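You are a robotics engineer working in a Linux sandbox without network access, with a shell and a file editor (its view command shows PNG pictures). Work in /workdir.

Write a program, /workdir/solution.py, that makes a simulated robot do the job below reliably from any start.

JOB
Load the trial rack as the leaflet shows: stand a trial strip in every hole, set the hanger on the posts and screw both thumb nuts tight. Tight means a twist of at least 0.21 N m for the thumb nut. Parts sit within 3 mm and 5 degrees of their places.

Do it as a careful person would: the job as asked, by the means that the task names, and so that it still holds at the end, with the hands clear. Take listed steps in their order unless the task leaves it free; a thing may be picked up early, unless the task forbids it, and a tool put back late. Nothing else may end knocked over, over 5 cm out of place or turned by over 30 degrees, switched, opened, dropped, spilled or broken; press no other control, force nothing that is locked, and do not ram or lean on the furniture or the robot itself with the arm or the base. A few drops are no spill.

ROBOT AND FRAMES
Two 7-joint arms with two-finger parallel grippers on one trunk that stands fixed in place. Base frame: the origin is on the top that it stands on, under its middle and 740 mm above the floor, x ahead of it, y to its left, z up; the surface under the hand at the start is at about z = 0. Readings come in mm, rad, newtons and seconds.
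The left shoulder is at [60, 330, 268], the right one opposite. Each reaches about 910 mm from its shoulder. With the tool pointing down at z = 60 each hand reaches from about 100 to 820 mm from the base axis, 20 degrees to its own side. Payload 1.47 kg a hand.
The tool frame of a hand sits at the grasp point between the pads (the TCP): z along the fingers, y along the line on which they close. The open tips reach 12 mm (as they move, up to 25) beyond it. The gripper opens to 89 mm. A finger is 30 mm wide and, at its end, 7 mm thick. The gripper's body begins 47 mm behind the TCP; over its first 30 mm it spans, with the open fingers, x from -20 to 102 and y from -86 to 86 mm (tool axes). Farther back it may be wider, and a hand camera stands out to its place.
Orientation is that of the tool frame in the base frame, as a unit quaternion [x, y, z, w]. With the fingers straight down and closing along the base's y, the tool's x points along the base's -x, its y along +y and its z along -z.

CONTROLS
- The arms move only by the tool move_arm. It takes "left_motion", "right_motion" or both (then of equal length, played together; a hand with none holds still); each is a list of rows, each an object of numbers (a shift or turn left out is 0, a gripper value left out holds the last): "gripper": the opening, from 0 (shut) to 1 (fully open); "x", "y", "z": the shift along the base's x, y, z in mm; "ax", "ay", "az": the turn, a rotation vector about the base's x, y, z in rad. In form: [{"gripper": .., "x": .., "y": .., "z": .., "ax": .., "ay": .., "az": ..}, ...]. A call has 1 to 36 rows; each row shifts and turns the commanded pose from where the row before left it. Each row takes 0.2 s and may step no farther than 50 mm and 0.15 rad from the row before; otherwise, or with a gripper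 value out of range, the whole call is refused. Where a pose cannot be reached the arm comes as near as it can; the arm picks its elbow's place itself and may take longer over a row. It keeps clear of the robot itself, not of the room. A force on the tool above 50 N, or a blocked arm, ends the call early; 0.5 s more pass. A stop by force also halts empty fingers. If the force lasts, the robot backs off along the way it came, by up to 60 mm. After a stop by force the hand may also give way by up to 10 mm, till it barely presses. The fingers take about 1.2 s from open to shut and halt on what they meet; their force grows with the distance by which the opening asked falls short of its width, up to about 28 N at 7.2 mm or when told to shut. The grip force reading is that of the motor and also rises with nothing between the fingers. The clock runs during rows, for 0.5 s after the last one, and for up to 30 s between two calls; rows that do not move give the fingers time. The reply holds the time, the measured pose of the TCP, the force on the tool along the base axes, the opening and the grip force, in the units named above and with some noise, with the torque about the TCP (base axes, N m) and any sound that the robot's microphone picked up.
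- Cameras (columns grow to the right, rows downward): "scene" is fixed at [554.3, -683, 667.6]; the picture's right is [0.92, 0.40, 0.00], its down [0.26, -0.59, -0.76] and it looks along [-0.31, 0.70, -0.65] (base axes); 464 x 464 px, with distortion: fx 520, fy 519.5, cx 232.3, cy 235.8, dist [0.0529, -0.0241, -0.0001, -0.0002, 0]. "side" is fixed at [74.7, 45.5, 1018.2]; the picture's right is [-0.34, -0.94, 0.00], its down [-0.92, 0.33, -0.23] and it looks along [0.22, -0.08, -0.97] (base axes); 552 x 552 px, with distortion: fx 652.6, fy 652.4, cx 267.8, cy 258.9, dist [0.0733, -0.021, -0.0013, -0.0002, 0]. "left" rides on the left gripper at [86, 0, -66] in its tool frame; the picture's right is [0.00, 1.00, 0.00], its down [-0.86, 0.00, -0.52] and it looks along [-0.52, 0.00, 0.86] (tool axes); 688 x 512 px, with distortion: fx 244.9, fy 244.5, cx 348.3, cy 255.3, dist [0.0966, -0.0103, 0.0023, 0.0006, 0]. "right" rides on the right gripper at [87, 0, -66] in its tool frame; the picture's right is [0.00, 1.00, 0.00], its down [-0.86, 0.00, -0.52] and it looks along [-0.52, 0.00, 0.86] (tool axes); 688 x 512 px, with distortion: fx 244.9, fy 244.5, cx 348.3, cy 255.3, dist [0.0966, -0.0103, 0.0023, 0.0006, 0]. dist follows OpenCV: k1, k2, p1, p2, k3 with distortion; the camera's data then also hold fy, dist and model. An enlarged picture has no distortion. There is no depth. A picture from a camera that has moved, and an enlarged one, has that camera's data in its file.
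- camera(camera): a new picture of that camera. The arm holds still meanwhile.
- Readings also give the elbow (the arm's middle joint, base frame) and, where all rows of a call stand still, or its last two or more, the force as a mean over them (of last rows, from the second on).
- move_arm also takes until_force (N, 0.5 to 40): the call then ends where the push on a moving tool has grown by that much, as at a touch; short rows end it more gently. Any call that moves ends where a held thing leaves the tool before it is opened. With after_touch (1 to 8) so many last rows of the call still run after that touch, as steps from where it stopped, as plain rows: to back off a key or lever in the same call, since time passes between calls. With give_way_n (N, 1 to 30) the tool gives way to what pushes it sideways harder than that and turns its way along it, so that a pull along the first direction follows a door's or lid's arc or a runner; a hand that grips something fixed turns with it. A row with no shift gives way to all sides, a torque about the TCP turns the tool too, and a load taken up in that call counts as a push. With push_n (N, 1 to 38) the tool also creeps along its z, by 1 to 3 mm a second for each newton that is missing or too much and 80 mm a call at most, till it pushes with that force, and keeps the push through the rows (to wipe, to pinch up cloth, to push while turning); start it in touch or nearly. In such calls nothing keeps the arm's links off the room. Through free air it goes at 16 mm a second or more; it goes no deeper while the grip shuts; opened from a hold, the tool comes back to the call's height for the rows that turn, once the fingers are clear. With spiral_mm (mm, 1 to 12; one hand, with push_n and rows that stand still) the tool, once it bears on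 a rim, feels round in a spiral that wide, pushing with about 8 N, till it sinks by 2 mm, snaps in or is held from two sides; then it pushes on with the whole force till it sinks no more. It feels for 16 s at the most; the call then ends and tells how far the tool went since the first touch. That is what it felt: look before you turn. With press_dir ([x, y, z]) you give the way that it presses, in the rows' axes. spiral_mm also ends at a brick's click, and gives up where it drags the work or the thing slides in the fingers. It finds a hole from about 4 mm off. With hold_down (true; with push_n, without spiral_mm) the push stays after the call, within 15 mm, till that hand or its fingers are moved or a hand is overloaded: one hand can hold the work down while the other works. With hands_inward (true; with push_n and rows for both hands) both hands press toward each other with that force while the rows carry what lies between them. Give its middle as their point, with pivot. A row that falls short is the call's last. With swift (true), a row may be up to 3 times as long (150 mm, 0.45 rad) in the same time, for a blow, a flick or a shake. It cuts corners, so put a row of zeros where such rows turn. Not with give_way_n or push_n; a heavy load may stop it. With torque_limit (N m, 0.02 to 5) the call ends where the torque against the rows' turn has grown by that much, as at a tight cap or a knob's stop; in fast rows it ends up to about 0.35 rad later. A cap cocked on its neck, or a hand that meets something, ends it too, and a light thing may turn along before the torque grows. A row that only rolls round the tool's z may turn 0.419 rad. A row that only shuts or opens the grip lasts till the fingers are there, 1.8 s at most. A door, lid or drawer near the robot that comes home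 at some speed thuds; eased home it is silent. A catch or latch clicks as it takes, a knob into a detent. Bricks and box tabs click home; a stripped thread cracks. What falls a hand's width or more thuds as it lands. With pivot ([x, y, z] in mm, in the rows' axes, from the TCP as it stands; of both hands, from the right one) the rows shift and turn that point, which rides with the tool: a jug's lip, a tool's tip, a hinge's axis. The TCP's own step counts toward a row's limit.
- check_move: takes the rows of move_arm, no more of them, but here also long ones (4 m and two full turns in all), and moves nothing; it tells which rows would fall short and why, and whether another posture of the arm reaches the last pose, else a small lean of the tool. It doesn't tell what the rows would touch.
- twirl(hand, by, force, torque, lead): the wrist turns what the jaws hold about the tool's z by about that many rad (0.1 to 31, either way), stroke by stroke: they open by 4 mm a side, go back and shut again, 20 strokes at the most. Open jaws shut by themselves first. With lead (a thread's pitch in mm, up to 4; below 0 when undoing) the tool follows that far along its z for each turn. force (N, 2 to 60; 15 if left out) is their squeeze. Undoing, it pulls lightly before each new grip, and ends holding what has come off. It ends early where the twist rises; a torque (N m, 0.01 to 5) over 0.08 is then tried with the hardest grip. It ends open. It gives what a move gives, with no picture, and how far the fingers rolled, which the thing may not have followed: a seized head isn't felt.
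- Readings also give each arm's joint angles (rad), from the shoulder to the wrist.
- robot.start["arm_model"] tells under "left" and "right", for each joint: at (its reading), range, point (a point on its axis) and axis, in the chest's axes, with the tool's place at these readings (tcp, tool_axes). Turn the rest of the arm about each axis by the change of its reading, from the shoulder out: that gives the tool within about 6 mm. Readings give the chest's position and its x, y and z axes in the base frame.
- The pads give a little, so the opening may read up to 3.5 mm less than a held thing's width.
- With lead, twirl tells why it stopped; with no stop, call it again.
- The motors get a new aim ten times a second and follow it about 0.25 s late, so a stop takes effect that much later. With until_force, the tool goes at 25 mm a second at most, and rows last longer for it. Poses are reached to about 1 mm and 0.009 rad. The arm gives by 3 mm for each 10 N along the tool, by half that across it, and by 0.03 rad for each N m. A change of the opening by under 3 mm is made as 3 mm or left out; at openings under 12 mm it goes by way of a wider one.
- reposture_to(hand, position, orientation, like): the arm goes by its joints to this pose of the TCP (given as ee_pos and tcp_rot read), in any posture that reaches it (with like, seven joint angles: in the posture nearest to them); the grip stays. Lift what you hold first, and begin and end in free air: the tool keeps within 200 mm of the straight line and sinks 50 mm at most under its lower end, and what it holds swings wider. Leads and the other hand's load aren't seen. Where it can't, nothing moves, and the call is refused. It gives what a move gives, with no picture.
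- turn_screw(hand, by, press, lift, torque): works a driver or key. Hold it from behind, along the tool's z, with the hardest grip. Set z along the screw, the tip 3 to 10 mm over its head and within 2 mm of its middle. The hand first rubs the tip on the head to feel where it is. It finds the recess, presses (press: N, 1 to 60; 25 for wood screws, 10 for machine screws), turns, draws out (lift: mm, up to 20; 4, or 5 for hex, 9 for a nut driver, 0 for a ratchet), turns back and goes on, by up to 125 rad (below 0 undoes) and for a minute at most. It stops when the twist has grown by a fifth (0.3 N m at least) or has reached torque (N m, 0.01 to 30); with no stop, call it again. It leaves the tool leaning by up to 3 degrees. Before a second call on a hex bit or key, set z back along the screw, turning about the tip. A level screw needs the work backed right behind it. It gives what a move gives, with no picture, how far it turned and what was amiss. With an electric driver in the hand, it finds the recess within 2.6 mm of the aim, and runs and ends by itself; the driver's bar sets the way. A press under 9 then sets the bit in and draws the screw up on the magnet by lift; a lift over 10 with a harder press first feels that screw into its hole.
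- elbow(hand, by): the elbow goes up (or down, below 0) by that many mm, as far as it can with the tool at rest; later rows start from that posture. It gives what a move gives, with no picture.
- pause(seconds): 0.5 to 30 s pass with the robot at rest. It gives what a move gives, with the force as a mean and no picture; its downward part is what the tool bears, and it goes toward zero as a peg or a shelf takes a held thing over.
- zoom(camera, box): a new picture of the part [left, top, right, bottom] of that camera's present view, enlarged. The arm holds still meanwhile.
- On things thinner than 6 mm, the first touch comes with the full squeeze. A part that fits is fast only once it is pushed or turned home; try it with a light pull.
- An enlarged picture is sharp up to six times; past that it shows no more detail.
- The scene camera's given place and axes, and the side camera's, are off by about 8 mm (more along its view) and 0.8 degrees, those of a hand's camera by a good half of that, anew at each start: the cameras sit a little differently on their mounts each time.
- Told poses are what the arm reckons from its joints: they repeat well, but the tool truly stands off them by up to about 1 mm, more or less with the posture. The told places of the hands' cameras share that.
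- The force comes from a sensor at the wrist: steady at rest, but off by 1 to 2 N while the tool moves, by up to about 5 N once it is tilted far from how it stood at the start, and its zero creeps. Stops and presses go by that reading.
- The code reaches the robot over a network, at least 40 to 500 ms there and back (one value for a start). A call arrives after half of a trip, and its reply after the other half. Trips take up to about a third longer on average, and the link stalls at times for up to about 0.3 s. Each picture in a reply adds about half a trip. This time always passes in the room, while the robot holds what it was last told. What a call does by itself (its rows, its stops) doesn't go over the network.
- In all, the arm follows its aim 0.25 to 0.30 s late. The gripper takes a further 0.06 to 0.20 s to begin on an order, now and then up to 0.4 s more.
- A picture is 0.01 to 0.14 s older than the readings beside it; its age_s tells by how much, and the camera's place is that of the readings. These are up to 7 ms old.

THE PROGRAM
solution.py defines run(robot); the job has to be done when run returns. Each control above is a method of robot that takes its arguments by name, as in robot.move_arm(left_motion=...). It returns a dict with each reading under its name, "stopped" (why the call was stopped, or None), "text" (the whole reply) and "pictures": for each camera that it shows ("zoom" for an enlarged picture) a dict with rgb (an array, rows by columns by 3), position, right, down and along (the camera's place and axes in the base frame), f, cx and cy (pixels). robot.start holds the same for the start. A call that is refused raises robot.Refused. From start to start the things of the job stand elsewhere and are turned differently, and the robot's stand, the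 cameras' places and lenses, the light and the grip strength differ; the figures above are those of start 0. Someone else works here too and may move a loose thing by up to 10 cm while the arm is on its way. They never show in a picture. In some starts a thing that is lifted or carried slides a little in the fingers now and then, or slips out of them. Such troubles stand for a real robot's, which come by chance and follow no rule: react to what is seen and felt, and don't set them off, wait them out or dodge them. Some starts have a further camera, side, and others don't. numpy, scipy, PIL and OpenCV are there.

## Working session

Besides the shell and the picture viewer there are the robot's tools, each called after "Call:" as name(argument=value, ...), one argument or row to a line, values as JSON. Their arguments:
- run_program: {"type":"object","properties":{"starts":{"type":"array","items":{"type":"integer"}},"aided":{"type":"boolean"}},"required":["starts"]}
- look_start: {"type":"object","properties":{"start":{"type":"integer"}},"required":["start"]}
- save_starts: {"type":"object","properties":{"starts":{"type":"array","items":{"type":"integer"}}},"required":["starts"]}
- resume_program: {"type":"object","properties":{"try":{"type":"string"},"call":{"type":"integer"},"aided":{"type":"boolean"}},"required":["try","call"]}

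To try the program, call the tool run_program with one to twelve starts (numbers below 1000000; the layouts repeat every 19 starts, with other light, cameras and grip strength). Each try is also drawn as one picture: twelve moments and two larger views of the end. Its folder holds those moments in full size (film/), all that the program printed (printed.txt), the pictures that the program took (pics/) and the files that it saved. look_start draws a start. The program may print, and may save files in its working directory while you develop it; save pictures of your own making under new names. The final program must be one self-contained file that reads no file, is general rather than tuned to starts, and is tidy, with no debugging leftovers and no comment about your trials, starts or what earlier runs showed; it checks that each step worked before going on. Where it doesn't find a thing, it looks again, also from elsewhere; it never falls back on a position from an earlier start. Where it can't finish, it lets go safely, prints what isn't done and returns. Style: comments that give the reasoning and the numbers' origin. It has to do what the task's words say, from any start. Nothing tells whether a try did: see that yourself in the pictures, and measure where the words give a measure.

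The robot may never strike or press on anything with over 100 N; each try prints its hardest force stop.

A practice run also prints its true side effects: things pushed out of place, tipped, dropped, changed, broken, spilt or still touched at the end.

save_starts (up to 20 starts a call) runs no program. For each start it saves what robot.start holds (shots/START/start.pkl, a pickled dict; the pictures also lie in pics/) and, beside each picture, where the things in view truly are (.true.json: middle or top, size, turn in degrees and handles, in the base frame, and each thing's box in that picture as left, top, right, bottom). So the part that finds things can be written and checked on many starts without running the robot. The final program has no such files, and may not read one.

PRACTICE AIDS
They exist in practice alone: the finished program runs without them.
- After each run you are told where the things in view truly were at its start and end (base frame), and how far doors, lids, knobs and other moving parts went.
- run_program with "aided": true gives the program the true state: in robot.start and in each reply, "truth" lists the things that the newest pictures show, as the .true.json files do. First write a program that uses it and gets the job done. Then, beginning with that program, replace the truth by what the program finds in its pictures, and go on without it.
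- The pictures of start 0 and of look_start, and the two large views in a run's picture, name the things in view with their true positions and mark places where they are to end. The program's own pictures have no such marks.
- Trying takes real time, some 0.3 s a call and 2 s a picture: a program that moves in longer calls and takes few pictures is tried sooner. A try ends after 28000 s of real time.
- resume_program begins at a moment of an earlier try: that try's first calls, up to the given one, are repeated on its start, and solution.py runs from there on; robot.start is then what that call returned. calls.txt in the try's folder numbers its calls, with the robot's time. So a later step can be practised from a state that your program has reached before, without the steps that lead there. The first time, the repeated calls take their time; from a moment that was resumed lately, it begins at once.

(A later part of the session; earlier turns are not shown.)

```bash
cd /workdir/src; wc -l *.py; cat core.py vis.py
```

```text
  147 arm.py
    6 b1.py
   41 b2.py
   11 b3.py
   36 b4.py
   13 b5.py
   15 b6.py
   12 c1.py
    8 c2.py
    8 c3.py
   12 c4.py
    8 c5.py
   30 c6.py
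   16 c7.py
  110 core.py
   62 dev.py
   30 ds.py
    4 ed.py
   20 g1.py
  549 job.py
   59 shp.py
   13 slides.py
   41 t1.py
   12 t2.py
   17 t3.py
   19 t4.py
   17 t5.py
    9 t6.py
  157 vis.py
 1482 total
from collections import namedtuple
from contextlib import suppress
from dataclasses import dataclass
from itertools import product

import cv2
import numpy as np
from scipy.optimize import least_squares
from scipy.spatial.transform import Rotation as Rot

UP = np.array([0.0, 0.0, 1.0])
FULL_OPENING = 88.8
TIP = 25.0            # nearly shut fingertips reach this far beyond the TCP
UPRIGHT = (0.0, 0.0)  # no lean


class Retry(Exception):
    """A step went wrong in a way that a fresh attempt may mend."""


class GiveUp(Exception):
    """The job cannot be finished."""


def wrap(degrees):
    return (degrees + 180.0) % 360.0 - 180.0


def heading(vector):
    return float(np.degrees(np.arctan2(vector[1], vector[0])))


def about_z(degrees):
    return Rot.from_euler("z", degrees, degrees=True)


def apart(a, b):
    """Distance seen from above."""
    return float(np.hypot(a[0] - b[0], a[1] - b[1]))


class Pose:
    """A rigid frame; calling it maps points of that frame to the parent frame."""

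    def __init__(self, at, rot=Rot.identity()):
        self.at = np.array(at, float)
        self.rot = rot
        self.axes = rot.as_matrix().T

    def __call__(self, points):
        return np.asarray(points, float) @ self.axes + self.at

    def __mul__(self, other):
        return Pose(self(other.at), self.rot * other.rot)

    def local(self, points):
        return (np.asarray(points, float) - self.at) @ self.axes.T

    def inverse(self):
        return Pose(self.local([0, 0, 0]), self.rot.inv())

    def moved(self, shift):
        return Pose(self.at + shift, self.rot)

    def at_height(self, z):
        return Pose([self.at[0], self.at[1], z], self.rot)

    @property
    def yaw(self):
        return heading(self.axes[0])


FINGERS_DOWN = Rot.from_quat([1, 0, 0, 0])  # camera side toward +x


def tool_pose(at, facing, lean=UPRIGHT):
    """Fingers down, camera side toward the heading `facing`, then leaned by a level
    rotation vector (degrees)."""
    return Pose(at, Rot.from_rotvec([*lean, 0], degrees=True) * about_z(facing) * FINGERS_DOWN)


def facing_and_lean(pose):
    """The inverse of tool_pose."""
    axis = np.cross(-UP, pose.axes[2])
    sine = np.linalg.norm(axis)
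    lean = axis * np.arctan2(sine, -pose.axes[2, 2]) / max(sine, 1e-9)
    return heading(Rot.from_rotvec(-lean).apply(pose.axes[0])), np.degrees(lean[:2])


class View:
    """An enlarged (so undistorted) picture with its camera's corrected pose."""

    def __init__(self, picture, mount):
        self.rgb = cv2.GaussianBlur(picture["rgb"].astype(np.float32), (0, 0), 0.7)
        self.lens = np.array([[picture["f"], 0, picture["cx"]],
                              [0, picture["f"], picture["cy"]], [0, 0, 1]])
        self.told = camera_pose(picture)
        self.pose = self.told * mount

    def sample(self, tint, points):
        """The tint at a 2-D array of points in space; NaN outside the picture."""
        rays = self.pose.local(points) @ self.lens.T
        pixels = rays[..., :2] / np.maximum(rays[..., 2:], 1.0)
        return cv2.remap(tint(self.rgb), pixels.astype(np.float32), None, cv2.INTER_LINEAR,
                         borderValue=np.nan)


def camera_pose(picture):
    axes = np.array([picture["right"], picture["down"], picture["along"]])
    return Pose(picture["position"], Rot.from_matrix(axes.T))


# Tints are differences of log colour: a camera's gain and cast only add a constant to them,
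# so a part's contrast with what lies round it is the same in any light, glare included.
def purple(rgb):
    return np.log(rgb + 8) @ np.float32([0.5, -1, 0.5])


def blue(rgb):
    return np.log(rgb + 8) @ np.float32([0, -1, 1])


def yellow(rgb):
    return np.log(rgb + 8) @ np.float32([0.5, 0.5, -1])


def colour(rgb):
    return rgb / np.median(rgb[::4, ::4])


def dark(rgb):
    return -colour(rgb).mean(axis=2)


def ring(radius, count):
    angles = np.arange(count) * 2 * np.pi / count
    return radius * np.c_[np.cos(angles), np.sin(angles), np.zeros(count)]


def circle(centre, radius, count, sense=1):
    """Outline samples: rows of a point and the direction in which the tint falls there."""
    return np.c_[centre + ring(radius, count), ring(sense, count)]


def two_sides(axis, half, positions, sense=1):
    """Outline samples of the two straight edges at +-half on that axis."""
    out, along = np.eye(3)[axis], np.eye(3)[1 - axis]
    return np.array([np.r_[side * half * out + position * along, side * sense * out]
                     for side in (1, -1) for position in positions])


def nudge(values):
    return Pose(values[:3], Rot.from_rotvec(values[3:], degrees=True))


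@dataclass(eq=False)
class Shape:
    """A flat face of a part, in a frame at its middle with z out of the face."""

    name: str
    outline: np.ndarray
    reaches: tuple           # how far the successive rounds of a fit look for an edge
    slack: tuple = (0, 0)    # how far the outline is slid about before those rounds
    thickness: float = 0.0
    tint: object = None
    probes: list = ()        # pairs of patches: the first has more of the tint than the second,
    contrast: float = 0.0    # by this much at least
    patch: tuple = (3, 3)
    turns: tuple = (0,)      # at which the probes are tried
    grain: float = 1.0       # step of that search

    def spot(self, view, plane, radius):
        """Rough poses of the face in that plane, within `radius` of its origin; the clearest
        first."""
        image = self.tint(view.rgb)
        blank = float(np.median(image))
        probes = np.round(np.array(self.probes)[..., :2] / self.grain).astype(int)
        margin, half = np.abs(probes).max(), int(radius / self.grain)
        size = 2 * (half + margin) + 1
        found = []
        for turn in self.turns:
            frame = plane * Pose([0, 0, 0], about_z(turn))
            seen = view.pose.inverse() * frame
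            corner = seen(np.array([1, 1, 0]) * -(half + margin) * self.grain)
            above = cv2.warpPerspective(
                image, view.lens @ np.c_[seen.axes[:2].T * self.grain, corner], (size, size),
                flags=cv2.INTER_LINEAR | cv2.WARP_INVERSE_MAP, borderValue=blank)
            above = cv2.blur(above, [int(side / self.grain) // 2 * 2 + 1 for side in self.patch])
            patches = [[above[margin + y:size - margin + y, margin + x:size - margin + x]
                        for x, y in pair] for pair in probes]
            contrasts = np.array([inside - outside for inside, outside in patches])
            score = (contrasts.min(0) > self.contrast) / np.mean(contrasts.clip(0.01) ** -2, axis=0)
            peaks = (score > 0) & (score == cv2.dilate(score, np.ones((9, 9))))
            for row, column in np.argwhere(peaks):
                at = frame(np.array([column - half, row - half, 0]) * self.grain)
                found.append((score[row, column], Pose(at, frame.rot)))
        extent = np.abs(self.outline[:, :2]).max(0) + 3
        poses = []
        for _, pose in sorted(found, key=lambda item: -item[0]):
            if all((np.abs(other.local(pose.at)[:2]) > extent).any() for other in poses):
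                poses.append(pose)
        return [pose for pose in poses if np.linalg.norm(pose.at - plane.at) <= radius]

    def edges(self, view, pose, reach):
        """The outline points that have an edge within reach, each with the normal (camera
        axes) of the plane of sight through that edge. Far from the edge, only the tint tells
        it from others; close to it, the plain step in colour is sharper."""
        outline, falls = self.outline[:, :3].copy(), pose.rot.apply(self.outline[:, 3:])
        if reach > 1:  # a side that faces the camera has the tint too
            outline[np.sum(falls * (view.pose.at - pose(outline)), axis=1) > 0, 2] = -self.thickness
        points = pose(outline)
        offsets = np.arange(-10 * reach - 12, 10 * reach + 13) / 10
        profiles = view.sample(self.tint if reach > 1 else colour,
                               points[:, None] + offsets[:, None] * falls[:, None])
        windows = np.lib.stride_tricks.sliding_window_view(profiles, 25, axis=1)
        drops = np.nan_to_num(windows[..., :12].mean(-1) - windows[..., 13:].mean(-1))
        if drops.ndim == 3:
            drops = np.linalg.norm(drops, axis=2)
        best, drop = drops.argmax(1), drops.max(1)
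        clear = ((drop > max(0.03, 0.25 * np.quantile(drop, 0.8)))
                 & (best > 0) & (best < drops.shape[1] - 1))
        sights = points + offsets[best + 12, None] * falls - view.pose.at
        normals = np.cross(sights, np.cross(falls, pose.axes[2])) @ view.pose.axes.T
        normals /= np.linalg.norm(normals, axis=1, keepdims=True)
        return outline[clear], normals[clear]

    def slide(self, view, pose):
        """The pose, shifted in its plane to where the outline meets the most steps in colour."""
        grid = np.meshgrid(*(np.arange(-slack, slack + 0.1, 0.5) for slack in self.slack), 0)
        shifts = np.stack(grid, axis=-1).reshape(-1, 1, 3)
        points, falls = shifts + self.outline[:, :3], 0.7 * self.outline[:, 3:]
        steps = view.sample(colour, pose(points + falls)) - view.sample(colour, pose(points - falls))
        scores = np.nansum(np.sqrt(np.linalg.norm(steps, axis=2)), axis=1)
        return pose * Pose(shifts[scores.argmax(), 0])

    def fit(self, view, guess, doubt):
        """The pose that brings the outline onto its edges, and the share of the outline that
        then lies within 0.6 mm of one. `doubt` tells how far off the guess may be, along (mm)
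        and about (degrees) its own axes."""
        def pose(step):
            return guess * nudge((scaled + step) * doubt)

        def residuals(step):
            misses = edge_misses(view.pose, pose(step), edges)
            return np.r_[soften(misses, reach / 4), 0.3 * (scaled + step)]

        guess, scaled = self.slide(view, guess), np.zeros(6)
        for reach in self.reaches:
            edges = self.edges(view, pose(0), reach)
            scaled = scaled + least_squares(residuals, np.zeros(6)).x
        close = np.abs(edge_misses(view.pose, pose(0), edges)) < 0.6
        return pose(0), close.sum() / len(self.outline)

    def fit_lower(self, view, highest, doubt):
        """The best fit of a face that may lie up to about 12 mm below the given pose."""
        return max((self.fit(view, highest.moved(-sag * UP), doubt) for sag in (0, 3, 6, 9, 12)),
                   key=lambda result: result[1])


def edge_misses(camera, pose, edges):
    points, normals = edges
    return np.sum(camera.local(pose(points)) * normals, axis=1)


def soften(misses, scale):
    """Residuals whose squares give Cauchy's loss, so that stray edges count for little."""
    return np.sign(misses) * scale * np.sqrt(np.log1p((misses / scale) ** 2))
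```

```bash
cd /workdir/src; cat shp.py arm.py
```

```text
# Sizes in mm, measured in pictures of the kit and by touch. The rack's frame lies in the middle
# of its top plate, with x toward the row of six holes, which the leaflet fills first.
PLATE_Z = 60.0
HOLES = np.array([[11, 22 * (i - 2.5), 0] for i in range(6)]
                 + [[-11, 22 * (3 - i), 0] for i in range(7)])
SHOULDER_Z, STUD_Z, POST_Y = 112.0, 130.0, 93.0
STRIP_DEPTH = 45.0  # a seated strip reaches this far below the top plate
HOOK_HEIGHT = 129.0  # above the hanger's plate

# The least contrasts are about a third to a half of what the parts show.
RACK = Shape(
    "rack", np.vstack([circle(hole, 3.2, 16) for hole in HOLES]), (2, 1, 1),
    tint=dark, contrast=0.12, turns=np.arange(-30, 30, 1.5),
    probes=[(hole, hole + [0, y, 0]) for hole in HOLES for y in (-11, 11)])
STRIP = Shape(
    "strip", np.vstack([two_sides(1, 2.3, np.arange(-40, 41, 4)),
                        two_sides(0, 44.9, np.linspace(-1.2, 1.2, 7))]), (6, 3, 2),
    tint=purple, contrast=0.035, patch=(21, 3), turns=np.arange(0, 180, 3),
    probes=[((x, 0), (x, y)) for x in (-34, -11, 11, 34) for y in (-7, 7)]
    + [((34, 0), (57, 0)), ((-34, 0), (-57, 0))])
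HANGER = Shape(
    "hanger", np.vstack([two_sides(1, 24, np.arange(-100, 101, 8)),
                         two_sides(0, 105, np.arange(-20, 21, 4)),
                         circle([POST_Y, 0, 0], 3.75, 16, -1),
                         circle([-POST_Y, 0, 0], 3.75, 16, -1)]), (6, 2, 1, 1),
    thickness=3, tint=blue, contrast=0.05, patch=(30, 10), turns=np.arange(0, 180, 3), grain=2,
    probes=[((x, y), outside) for x in (-87, 87) for y in (-16, 16)
            for outside in ((x, 2 * y), (1.4 * x, y))])
NUT = Shape(
    "nut", np.vstack([circle(0, 13.8, 36), circle(0, 3.2, 16, -1)]), (1, 1), slack=(7, 7),
    tint=yellow, contrast=0.35, patch=(5, 5), probes=list(zip(ring(10, 8), ring(22, 8))))
# A hanging strip, in a frame at the middle of the 18 mm that the pads hold.
HANGING = Shape(
    "strip", np.vstack([two_sides(1, 2.15, np.arange(60, 80, 2)),
                        [[81, y, 0, 1, 0, 0] for y in np.linspace(-1.2, 1.2, 10)]]), (1, 1),
    slack=(25, 4))
# A stud's silhouette, in a frame at its top with x away from the camera. Steel is yellower than
# the hanger behind it.
STUD = Shape(
    "stud", np.vstack([[[0, 2.9 * side, -z, 0, side, 0] for side in (1, -1) for z in range(2, 11)],
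                       circle(0, 2.1, 48)[np.arange(-4, 5)]]), (4, 2, 2), tint=yellow)


def calibrate(views, racks):
    """The camera's offset on its mount, and the rack's pose, that explain all the views."""
    edges = [RACK.edges(view, rack, 1) for view, rack in zip(views, racks)]

    def unpack(x):
        return nudge(x[:6]), Pose([x[6], x[7], PLATE_Z], about_z(x[8]))

    def misses(x):
        mount, rack = unpack(x)
        parts = [soften(edge_misses(view.told * mount, rack, found), 1.0)
                 for view, found in zip(views, edges)]
        return np.concatenate(parts + [x[:3] / 2, x[3:6] * 5])

    return unpack(least_squares(misses, np.r_[np.zeros(6), racks[0].at[:2], racks[0].yaw]).x)


class Arm:
    """One arm with its gripper and camera. Every move starts from the measured pose,
    which cancels the arm's slowly varying offset from its commanded pose."""

    def __init__(self, robot, name, readings):
        self.robot, self.name, self.readings = robot, name, readings
        self.side = 1 if name == "left" else -1
        model = robot.start["arm_model"][name]
        self.shoulder = np.array([*model["point"][0][:2], 0.0])
        self.roll_sense = np.sign(-np.dot(model["axis"][6], model["tool_axes"][2]))
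        self.lens = robot.start["pictures"][name]
        self.camera_in_tool = self.pose.inverse() * camera_pose(self.lens)
        self.mount = Pose([0, 0, 0])  # the camera's true pose in its told frame
        self.rack = None              # the rack's pose as this arm reckons it
        self.held = None              # the held part's pose in the tool frame
        self.shape = None             # what it is

    def read(self, what):
        return self.readings[f"{self.name}_{what}"]

    @property
    def pose(self):
        return Pose(self.read("ee_pos"), Rot.from_quat(self.read("tcp_rot")))

    @property
    def roll(self):
        """The last joint's angle: about 0 with the camera facing away from the shoulder."""
        return self.roll_sense * np.degrees(self.read("joint angles")[6])

    def bearing(self, point):
        return heading(np.asarray(point) - self.shoulder)

    def plan(self, goals, opening=None, step=40.0, turn=0.14):
        """Rows through the goal poses. The hand goes round the shoulder rather than past it,
        and rolls the way that avoids the wrist's stop, where the camera faces the shoulder."""
        def coordinates(pose, near):
            facing, lean = facing_and_lean(pose)
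            return np.r_[self.bearing(pose.at), apart(pose.at, self.shoulder), pose.at[2],
                         near + wrap(facing - near), lean]

        def steps(begin, end, count):
            poses = [tool_pose(self.shoulder + about_z(c[0]).apply([c[1], 0, c[2]]), c[3], c[4:])
                     for c in np.linspace(begin, end, count + 1)]
            return np.array([np.r_[b.at - a.at, (b.rot * a.rot.inv()).as_rotvec()]
                             for a, b in zip(poses, poses[1:])])

        rows, here = [], coordinates(self.pose, self.bearing(self.pose.at) + self.roll)
        for goal in goals:
            there = coordinates(goal, self.bearing(goal.at))
            tenths = np.linalg.norm(steps(here, there, 10).reshape(-1, 2, 3), axis=2)
            count = int(10 * np.max(tenths / [step, turn])) + 1
            rows += [dict(zip(("x", "y", "z", "ax", "ay", "az"), row.tolist()))
                     for row in steps(here, there, count)]
            here = there
        if opening:
            rows[0]["gripper"] = opening / FULL_OPENING
        return rows

    def can_reach(self, *goals, opening=None):
        rows = self.plan(goals, opening, 100.0, 0.5)
        return "fall short" not in self.robot.check_move(**{f"{self.name}_motion": rows})["text"]

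    def play(self, rows, **options):
        """Runs rows and tells whether they were stopped."""
        for first in range(0, len(rows), 36):
            motion = {f"{self.name}_motion": rows[first:first + 36]}
            self.readings.update(self.robot.move_arm(**motion, **options))
            stopped = self.readings["stopped"]
            if stopped and self.held:
                self.rest()
            self.check_hold()
            if stopped:
                return True
        return False

    def rest(self):
        self.readings.update(self.robot.pause(seconds=0.5))
        self.check_hold()

    def check_hold(self):
        if self.held and self.read("opening") < 1.0:
            self.held = None
            raise Retry(f"the part slipped out of the {self.name} hand")

    def move(self, *goals, opening=None):
        stopped = self.play(self.plan(goals, opening))
        miss = goals[-1].inverse() * self.pose
        if stopped or np.linalg.norm(miss.at) > 6 or miss.rot.magnitude() > 0.07:
            raise Retry(f"the {self.name} hand did not arrive")

    def raise_elbow(self):
        """Left alone, the elbow wanders sideways from trip to trip, toward mast or furniture."""
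        self.readings.update(self.robot.elbow(hand=self.name, by=200))

    def feel(self, goal):
        """Moves along the fingers to the goal or to a touch; returns by how much it fell short."""
        self.play(self.plan([goal], step=5.0), until_force=5.0)
        return -goal.local(self.pose.at)[2]

    def sink(self, z, step):
        """Lowers the TCP gently to that height; tells whether a touch came first."""
        depth = max(1, round(self.pose.at[2] - z))
        rows = [{"z": -min(step, left)} for left in range(depth, 0, -step)]
        return self.play(rows, until_force=3.0)

    def settle(self, point, place):
        """Brings a point of the tool over the place, sinking 1 mm with each correction to keep
        the joints' slack on one side. The arm takes its aims in whole millimetres and half
        degrees, so a step or two of lean makes up what a shift cannot."""
        leans = np.radians([[0], [0.5], [-0.5], [1], [-1]])
        for _ in range(3):
            self.rest()
            miss = (place - self.pose(point))[:2]
            if np.abs(miss).max() < 0.3:
                break
            shifts = miss - leans * point[2]
            best = np.argmin(np.abs(shifts - shifts.round()).clip(0.2) + np.abs(leans), axis=0)
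            (x, y), (lean_x, lean_y) = shifts[best, [0, 1]].round(), leans[best, 0]
            self.play([{"x": x, "y": y, "z": -1.0, "ax": lean_y, "ay": -lean_x}])

    def grip(self, opening):
        """Opens to that width, or shuts for 0; returns the width that the fingers come to."""
        self.held = None
        self.play([{"gripper": opening / FULL_OPENING}])
        return self.read("opening")

    def turn(self, degrees, pace, **options):
        """Rolls the upright hand, counter-clockwise from above, by `pace` rad a row."""
        count = int(abs(np.radians(degrees)) / pace) + 1
        return self.play([{"az": float(np.radians(degrees)) / count}] * count, **options)

    def look(self, point=None, radius=None):
        """A picture enlarged to a ball of that radius round the point, or the whole view."""
        self.rest()
        size = np.array(self.lens["rgb"].shape[1::-1], float)
        middle, half = size / 2, size / 2
        if point is not None:
            local = (self.pose * self.camera_in_tool * self.mount).local(point)
            slope = local[:2] / local[2]
            bulge = 1 + self.lens["dist"][0] * slope @ slope
            half = half * np.clip(self.lens["f"] * radius / local[2] / half[1], 1 / 6, 1)
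            middle = np.array([self.lens["cx"], self.lens["cy"]]) + self.lens["f"] * bulge * slope
            middle = np.clip(middle, half, size - half)
        box = np.round(np.r_[middle - half, middle + half]).astype(int).tolist()
        return View(self.robot.zoom(camera=self.name, box=box)["pictures"]["zoom"], self.mount)
```

```bash
cd /workdir/src; sed -n 1,330p job.py
```

```text
# top: height of the face when the part lies where expected. rise: TCP above that face in the
# grip. facings: of the camera, from the part's x. leans: the ways in which the hand may lean, from
# the camera's side. opening: before the grip. widths: the opening that shows a good grip.
# hover: TCP above the grip for the last look. size: radius of that look.
Grip = namedtuple("Grip", "top rise facings leans opening widths hover size")
GRIPS = {STRIP: Grip(10, 18, (0, 180), (0, 90, -90, 180), 15, (3.3, 6.5), 55, 65),
         HANGER: Grip(3, 85, (90, 270), (0, 180), 40, (14, 18), 85, 125),
         NUT: Grip(14, 13, range(0, 360, 20), (0,), 44, (24, 30), 55, 35)}


def block(x, y, z):
    """Points through a box that is given by its ranges."""
    axes = [np.linspace(low, high, int((high - low) / 20) + 2) for low, high in (x, y, z)]
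    return np.stack(np.meshgrid(*axes), axis=-1).reshape(-1, 3)


def outside_box(points, half_x, half_y, top):
    return np.max(np.c_[np.abs(points[:, :2]) - [half_x, half_y], points[:, 2] - top], axis=1).min()


def hand_points(opening):
    """The hand in the tool frame: fingers, their links, body, camera, and the box opposite."""
    finger = opening / 2 + 14
    return np.vstack([block((-15, 15), (-finger, finger), (-20, TIP)),
                      block((-18, 18), (-finger - 42, finger + 42), (-80, -25)),
                      block((-40, 40), (-45, 45), (-260, -50)),
                      block((40, 115), (-30, 30), (-100, -57)),
                      block((-70, -40), (-30, 30), (-160, -85))])


class Job:
    def __init__(self, robot):
        self.robot = robot
        readings = dict(robot.start)
        self.arms = [Arm(robot, name, readings) for name in ("left", "right")]
        self.rack = None
        self.hanger = None  # where it was last seen or put
        self.leads = {shape: [] for shape in GRIPS}  # rough poses of parts, yet to be checked
        self.blocked = []   # grips on the way to which the hand met something
        self.source = None  # the tool's pose when it gripped the present part
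        self.twists = {1: 0.0, -1: 0.0}  # the most that each nut has borne

    def other(self, arm):
        return self.arms[arm is self.arms[0]]

    def holder(self):
        return next((arm for arm in self.arms if arm.held), None)

    # ---- getting about

    def route(self, arm, goal):
        """Out along the fingers, across and in, so that what hangs there clears posts and hook."""
        highest = max(STUD_Z, HOOK_HEIGHT + (self.hanger.at[2] if self.hanger else 0))
        hang = max(TIP, arm.held(arm.shape.outline[:, :3])[:, 2].max()) if arm.held else TIP
        safe = highest + hang + 25
        ends = [backed(pose, (pose.at[2] - safe) / pose.axes[2, 2]) for pose in (arm.pose, goal)
                if pose.at[2] < safe - 5 and pose.axes[2, 2] < -0.5]
        return [goal] if apart(arm.pose.at, goal.at) < 5 else ends + [goal]

    def travel(self, arm, goal, opening=None):
        arm.move(*self.route(arm, goal), opening=opening)

    def park(self, *arms):
        for arm in arms:
            home = tool_pose([290, arm.side * 420, 330], arm.side * 90)
            if np.linalg.norm(arm.pose.at - home.at) > 30:
                self.travel(arm, home)
                arm.raise_elbow()

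    def clearance(self, pose, shape):
        """How far the hand stays from rack, hanger, mast and arm bases."""
        points = pose(hand_points(GRIPS[shape].opening))
        at_rack = self.rack.local(points)
        gaps = [outside_box(at_rack, 48, 125, 25 - PLATE_Z), outside_box(at_rack, 31, 105, 0),
                outside_box(at_rack, 24, 105, STUD_Z - PLATE_Z),
                outside_box(points, 55, 42, 115), outside_box(points, 20, 20, 1000)]
        gaps += [np.hypot(*(points - arm.shoulder)[:, :2].T).min() - 55 for arm in self.arms]
        if self.hanger and shape is not HANGER:
            at_hanger = self.hanger.local(points)
            gaps += [outside_box(at_hanger, 55, 8, 35), outside_box(at_hanger, 8, 21, HOOK_HEIGHT)]
        return min(gaps)

    def leaflet_clearance(self, pose, shape):
        """The same for the leaflet, a slope of 45 degrees that begins 125 to 195 mm beyond the
        rack, at its worst: just behind the part, or just beside one that lies farther out."""
        x, y, z = self.rack.local(pose(hand_points(GRIPS[shape].opening))).T
        part = self.rack.local(pose([0, 0, GRIPS[shape].rise]))
        free = part[0] + 35 - x if part[0] < 160 else np.sign(part[1]) * (y - part[1]) + 45
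        return np.maximum((z + PLATE_Z - x + 125) / np.sqrt(2), free).min()

    # ---- finding things

    def overviews(self, lookouts):
        """Yields a whole picture from each lookout on either side, and the middle of the
        ground that it shows."""
        for arm in self.arms:
            self.park(self.other(arm))
            for x, y, z, facing in lookouts:
                pose = tool_pose([x, arm.side * y, z], arm.side * facing)
                self.travel(arm, pose, FULL_OPENING)
                yield arm, arm.look(), pose([-30, 0, z])

    def find_rack(self):
        """Finds the rack, calibrates both cameras on its holes and notes the parts in view."""
        self.park(*self.arms)
        views = []
        for lookouts in LOOKOUTS:
            views = list(self.overviews(lookouts))[::-1] + views
            for _, view, middle in views:
                for self.rack in RACK.spot(view, Pose(middle + PLATE_Z * UP), 250):
                    for arm in self.arms[::-1]:
                        self.calibrate(arm)
                    for shape in GRIPS:
                        self.note_leads(shape, views)
                    return
        raise GiveUp("the rack was not found")

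    def calibrate(self, arm):
        """Turning the hand shows the camera's offset; moving it about shows its slant."""
        self.park(self.other(arm))
        views, racks = [], []
        for facing, y, z in ((-90, 0, 190), (0, -70, 190), (0, 70, 190), (0, 0, 330),
                             (90, 0, 330), (90, -20, 190)):
            above = self.rack([0, arm.side * y, z - PLATE_Z])
            self.travel(arm, tool_pose(above, arm.side * facing), FULL_OPENING)
            view = arm.look(self.rack.at, 100)
            for rough in RACK.spot(view, Pose(self.rack.at), 35)[:1]:
                rack, share = RACK.fit(view, rough, (5, 5, 8, 1, 1, 2))
                if share > 0.6:
                    views.append(view)
                    racks.append(rack)
        if len(views) < 4:
            raise Retry("the rack's holes did not show clearly")
        arm.mount, arm.rack = calibrate(views, racks)
        self.rack = arm.rack

    def refind_rack(self, arm, view):
        """The rack has some play in its nest."""
        rack, share = RACK.fit(view, arm.rack, (1, 1, 0, 0, 0, 0.3))
        if share > 0.15:
            arm.rack = rack

    def note_leads(self, shape, views):
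        leads = self.leads[shape] = []
        for arm, view, middle in views:
            view.pose = view.told * arm.mount
            for rough in shape.spot(view, Pose(middle + GRIPS[shape].top * UP), 330):
                known = any(np.all(np.abs(lead.local(rough.at)[:2]) < [25, 14]) for lead in leads)
                if apart(rough.at, self.rack.at) < KIT_RADIUS and not known:
                    leads.append(rough)
        if shape is STRIP:  # tray by tray, freeing the far end first
            leads.sort(key=lambda lead: (lead.at[1] > 0, -lead.at[0]))
        else:
            leads.sort(key=lambda lead: apart(lead.at, self.rack.at))
        if shape is HANGER and leads:
            self.hanger = leads[0]

    def next_leads(self, shape):
        """Yields the noted leads, and new ones from ever more lookouts when they run out."""
        for lookouts in [()] + LOOKOUTS:
            if lookouts:
                self.note_leads(shape, self.overviews(lookouts))
            while self.leads[shape]:
                yield self.leads[shape].pop(0)

    def find_near(self, arm, shape, lead):
        """The exact pose of the part nearest to the lead, from a new picture, or None."""
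        view = arm.look(lead.at, GRIPS[shape].size + 60)
        found = shape.spot(view, Pose(lead.at), 120)
        for rough in sorted(found, key=lambda pose: apart(pose.at, lead.at)):
            pose, share = shape.fit(view, rough, (5, 5, 10, 0, 0, 3))
            if share > 0.65:
                return pose
        return None

    def find_hook(self, arm, hanger):
        """The hanger's pose with y toward the hook's open side. Seen along the plate, the
        black wire passes 10 mm beside the stem on one side, and on the other is the gap."""
        for end in sorted((140, -140), key=lambda x: apart(hanger([x, 0, 0]), (300, 0))):
            for turn in (0, 60, -60, 120, -120):
                camera = hanger([end, 0, 290])
                pose = tool_pose(camera, arm.bearing(camera) + turn) * Pose(-arm.camera_in_tool.at)
                if self.clearance(pose, HANGER) > 25 and arm.can_reach(pose):
                    back = arm.pose
                    arm.move(pose)
                    view = arm.look(hanger(92 * UP), 40)
                    arm.move(back)
                    probes = [[(0, side * y, z) for y, z in ((8, 90), (10, 92), (11, 93))]
                              for side in (1, -1)]
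                    gap, wire = view.sample(dark, hanger(probes)).mean(axis=1)
                    return hanger * Pose([0, 0, 0], about_z(180 if gap > wire else 0))
        return hanger

    def refind_held(self, arm, view, doubt):
        """A part settles a little as it is gripped, and may slide down while it is carried."""
        part, share = arm.shape.fit_lower(view, arm.pose * arm.held, doubt)
        if share < 0.45:
            raise Retry(f"the {arm.shape.name} did not show clearly in the hand")
        arm.held = arm.pose.inverse() * part

    # ---- picking up

    def choose_grip(self, shape, part):
        """The best arm and tool pose for gripping the part, or None. Upright if possible; close
        to the shoulder or the leaflet the hand has to lean away."""
        grip = GRIPS[shape]
        leans = [(0, 0), *product((10, 15, 20, 25, 30), grip.leans)]
        options = []
        for facing, (slant, way) in product(part.yaw + np.array(grip.facings), leans):
            lean = slant * about_z(facing + way).apply([0, 1, 0])[:2]
            pose = backed(tool_pose(part.at, facing, lean), grip.rise)
            gap = self.clearance(pose, shape)
            if gap < 0 or any(apart(pose.at, old.at) < 5 and np.allclose(pose.axes, old.axes, atol=0.15)
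                              for old in self.blocked):
                continue
            gap = min(gap, self.leaflet_clearance(pose, shape), 12)
            for arm in self.arms:
                roll = abs(wrap(facing - arm.bearing(pose.at)))
                radius = apart(backed(pose, 250).at, arm.shoulder)  # of the wrist
                if roll < 168 and 155 < radius < 750:
                    options.append((slant - gap + roll / 30 + radius / 20, arm, pose))
        for _, arm, pose in sorted(options, key=lambda option: option[0])[:40]:
            if arm.can_reach(*self.route(arm, backed(pose, 170)), pose, opening=grip.opening):
                return arm, pose
        return None

    def pick_up(self, shape):
        """Finds such a part and grips it, unless one is in hand; returns the arm."""
        if self.holder():
            return self.holder()
        grip = GRIPS[shape]
        for lead in self.next_leads(shape):
            self.park(*self.arms)
            choice = self.choose_grip(shape, lead)
            if choice:
                arm, pose = choice
                self.travel(arm, backed(pose, 170), grip.opening)
                part = self.find_near(arm, shape, lead)
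                if part:
                    break
        else:
            raise GiveUp(f"no {shape.name} was found within reach")

        self.leads[shape].insert(0, part)
        if apart(part.at, lead.at) > 20 or abs(wrap(2 * (part.yaw - lead.yaw))) > 30:
            raise Retry(f"the {shape.name} is not where it was seen")
        if shape is HANGER:
            part = self.hanger = self.find_hook(arm, part)
        self.reach_in(arm, carried(pose, lead, part), grip.hover)
        part, share = shape.fit(arm.look(part.at, grip.size), part, (3, 3, 3, 0, 0, 2))
        if share < 0.6:
            raise Retry(f"the {shape.name} has moved")
        goal = carried(pose, lead, part)
        arm.move(backed(goal, grip.hover - 5))
        self.reach_in(arm, goal, 0)
        if not grip.widths[0] < arm.grip(0) < grip.widths[1]:
            arm.grip(grip.opening)
            raise Retry(f"the {shape.name} was not gripped squarely")
        # The pads centre the part and square it up.
        arm.held = Pose(arm.pose.local(part.at) * [1, 0, 1], goal.rot.inv() * part.rot)
        arm.shape, self.source = shape, goal
        self.leads[shape].pop(0)
        return arm

    def reach_in(self, arm, goal, short):
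        """Goes gently to a grip, or to short of it. Fingertips may rest on the table there."""
        if arm.feel(backed(goal, short)) > 8:
            self.blocked.append(goal)
            raise Retry("the hand met something on its way to a part")

    def put_back(self):
        """Lets go of the part in hand, if any, where it was picked up."""
        arm = self.holder()
        if arm:
            pose = self.source
            if arm.shape is HANGING:
                pose = tool_pose(pose.at + 65 * UP, arm.bearing(pose.at))
            self.park(self.other(arm))
            self.travel(arm, backed(pose, 50))
            arm.sink(pose.at[2] - 10, 3)
            arm.grip(arm.read("opening") + 12)
            self.park(arm)

    # ---- fitting

    def seat(self, arm, sight, depth, enough):
        """Lowers the held part into or onto its place, by `depth` or `enough` at least.

        `sight` takes how much higher than expected the last touch came, looks, and returns the
        tool pose that puts the part just at the mouth, and the part's leading point in the tool.
        After a miss the hand lifts off and tries a little to the side."""
        early = 0.0
        offsets = np.vstack([np.zeros((2, 3)), ring(0.8, 6), ring(1.6, 10)])
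        for number, offset in enumerate(offsets):
            if number % 4 == 0 or abs(early) > 0.8:
                mouth, point = sight(early)
            level = mouth.at[2]
            arm.move(mouth.moved(offset).at_height(arm.pose.at[2]))
            if not arm.sink(level + 7, 5):
                arm.settle(point, mouth(point) + offset)
                if not arm.sink(level - 4, 1):
                    arm.sink(level - depth - 2, 2)
            sunk = level - arm.pose.at[2]
            if sunk > enough:
                return
            early = -sunk if sunk < 4 else 0.0
            arm.move(arm.pose.at_height(level + early + 12))
        raise Retry(f"the {arm.shape.name} did not go into place")

    def hand_over(self, giver):
        """A strip lies flat and has to stand, so one hand turns it upright and the other takes
        its top end from above. Returns the arm that then holds it."""
        taker, side = self.other(giver), giver.side
        ahead = np.sign(giver.held.axes[0, 0])  # the end at the camera's side goes down
        lying = Pose([330, self.rack.at[1] + side * 190, 250], about_z(side * ahead * 90))
        standing = Pose(lying.at, Rot.from_euler("x", -side * 90, degrees=True) * lying.rot)
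        self.park(taker)
        giver.move(*self.route(giver, lying * giver.held.inverse()), standing * giver.held.inverse())
        top = giver.pose(giver.held([-ahead * 45, 0, -1]))
        pose = tool_pose(top + taker.rack.at - giver.rack.at + (TIP - 18) * UP, -side * 90)
        self.travel(taker, backed(pose, 45), 22)
        taker.move(pose)
        low, high = GRIPS[STRIP].widths
        if not low < taker.grip(0) < high:
            taker.grip(22)
            taker.move(backed(pose, 45))
            raise Retry("the second hand missed the strip")
        taker.held, taker.shape = hanging([1, 0, TIP + 72], 0), HANGING
```

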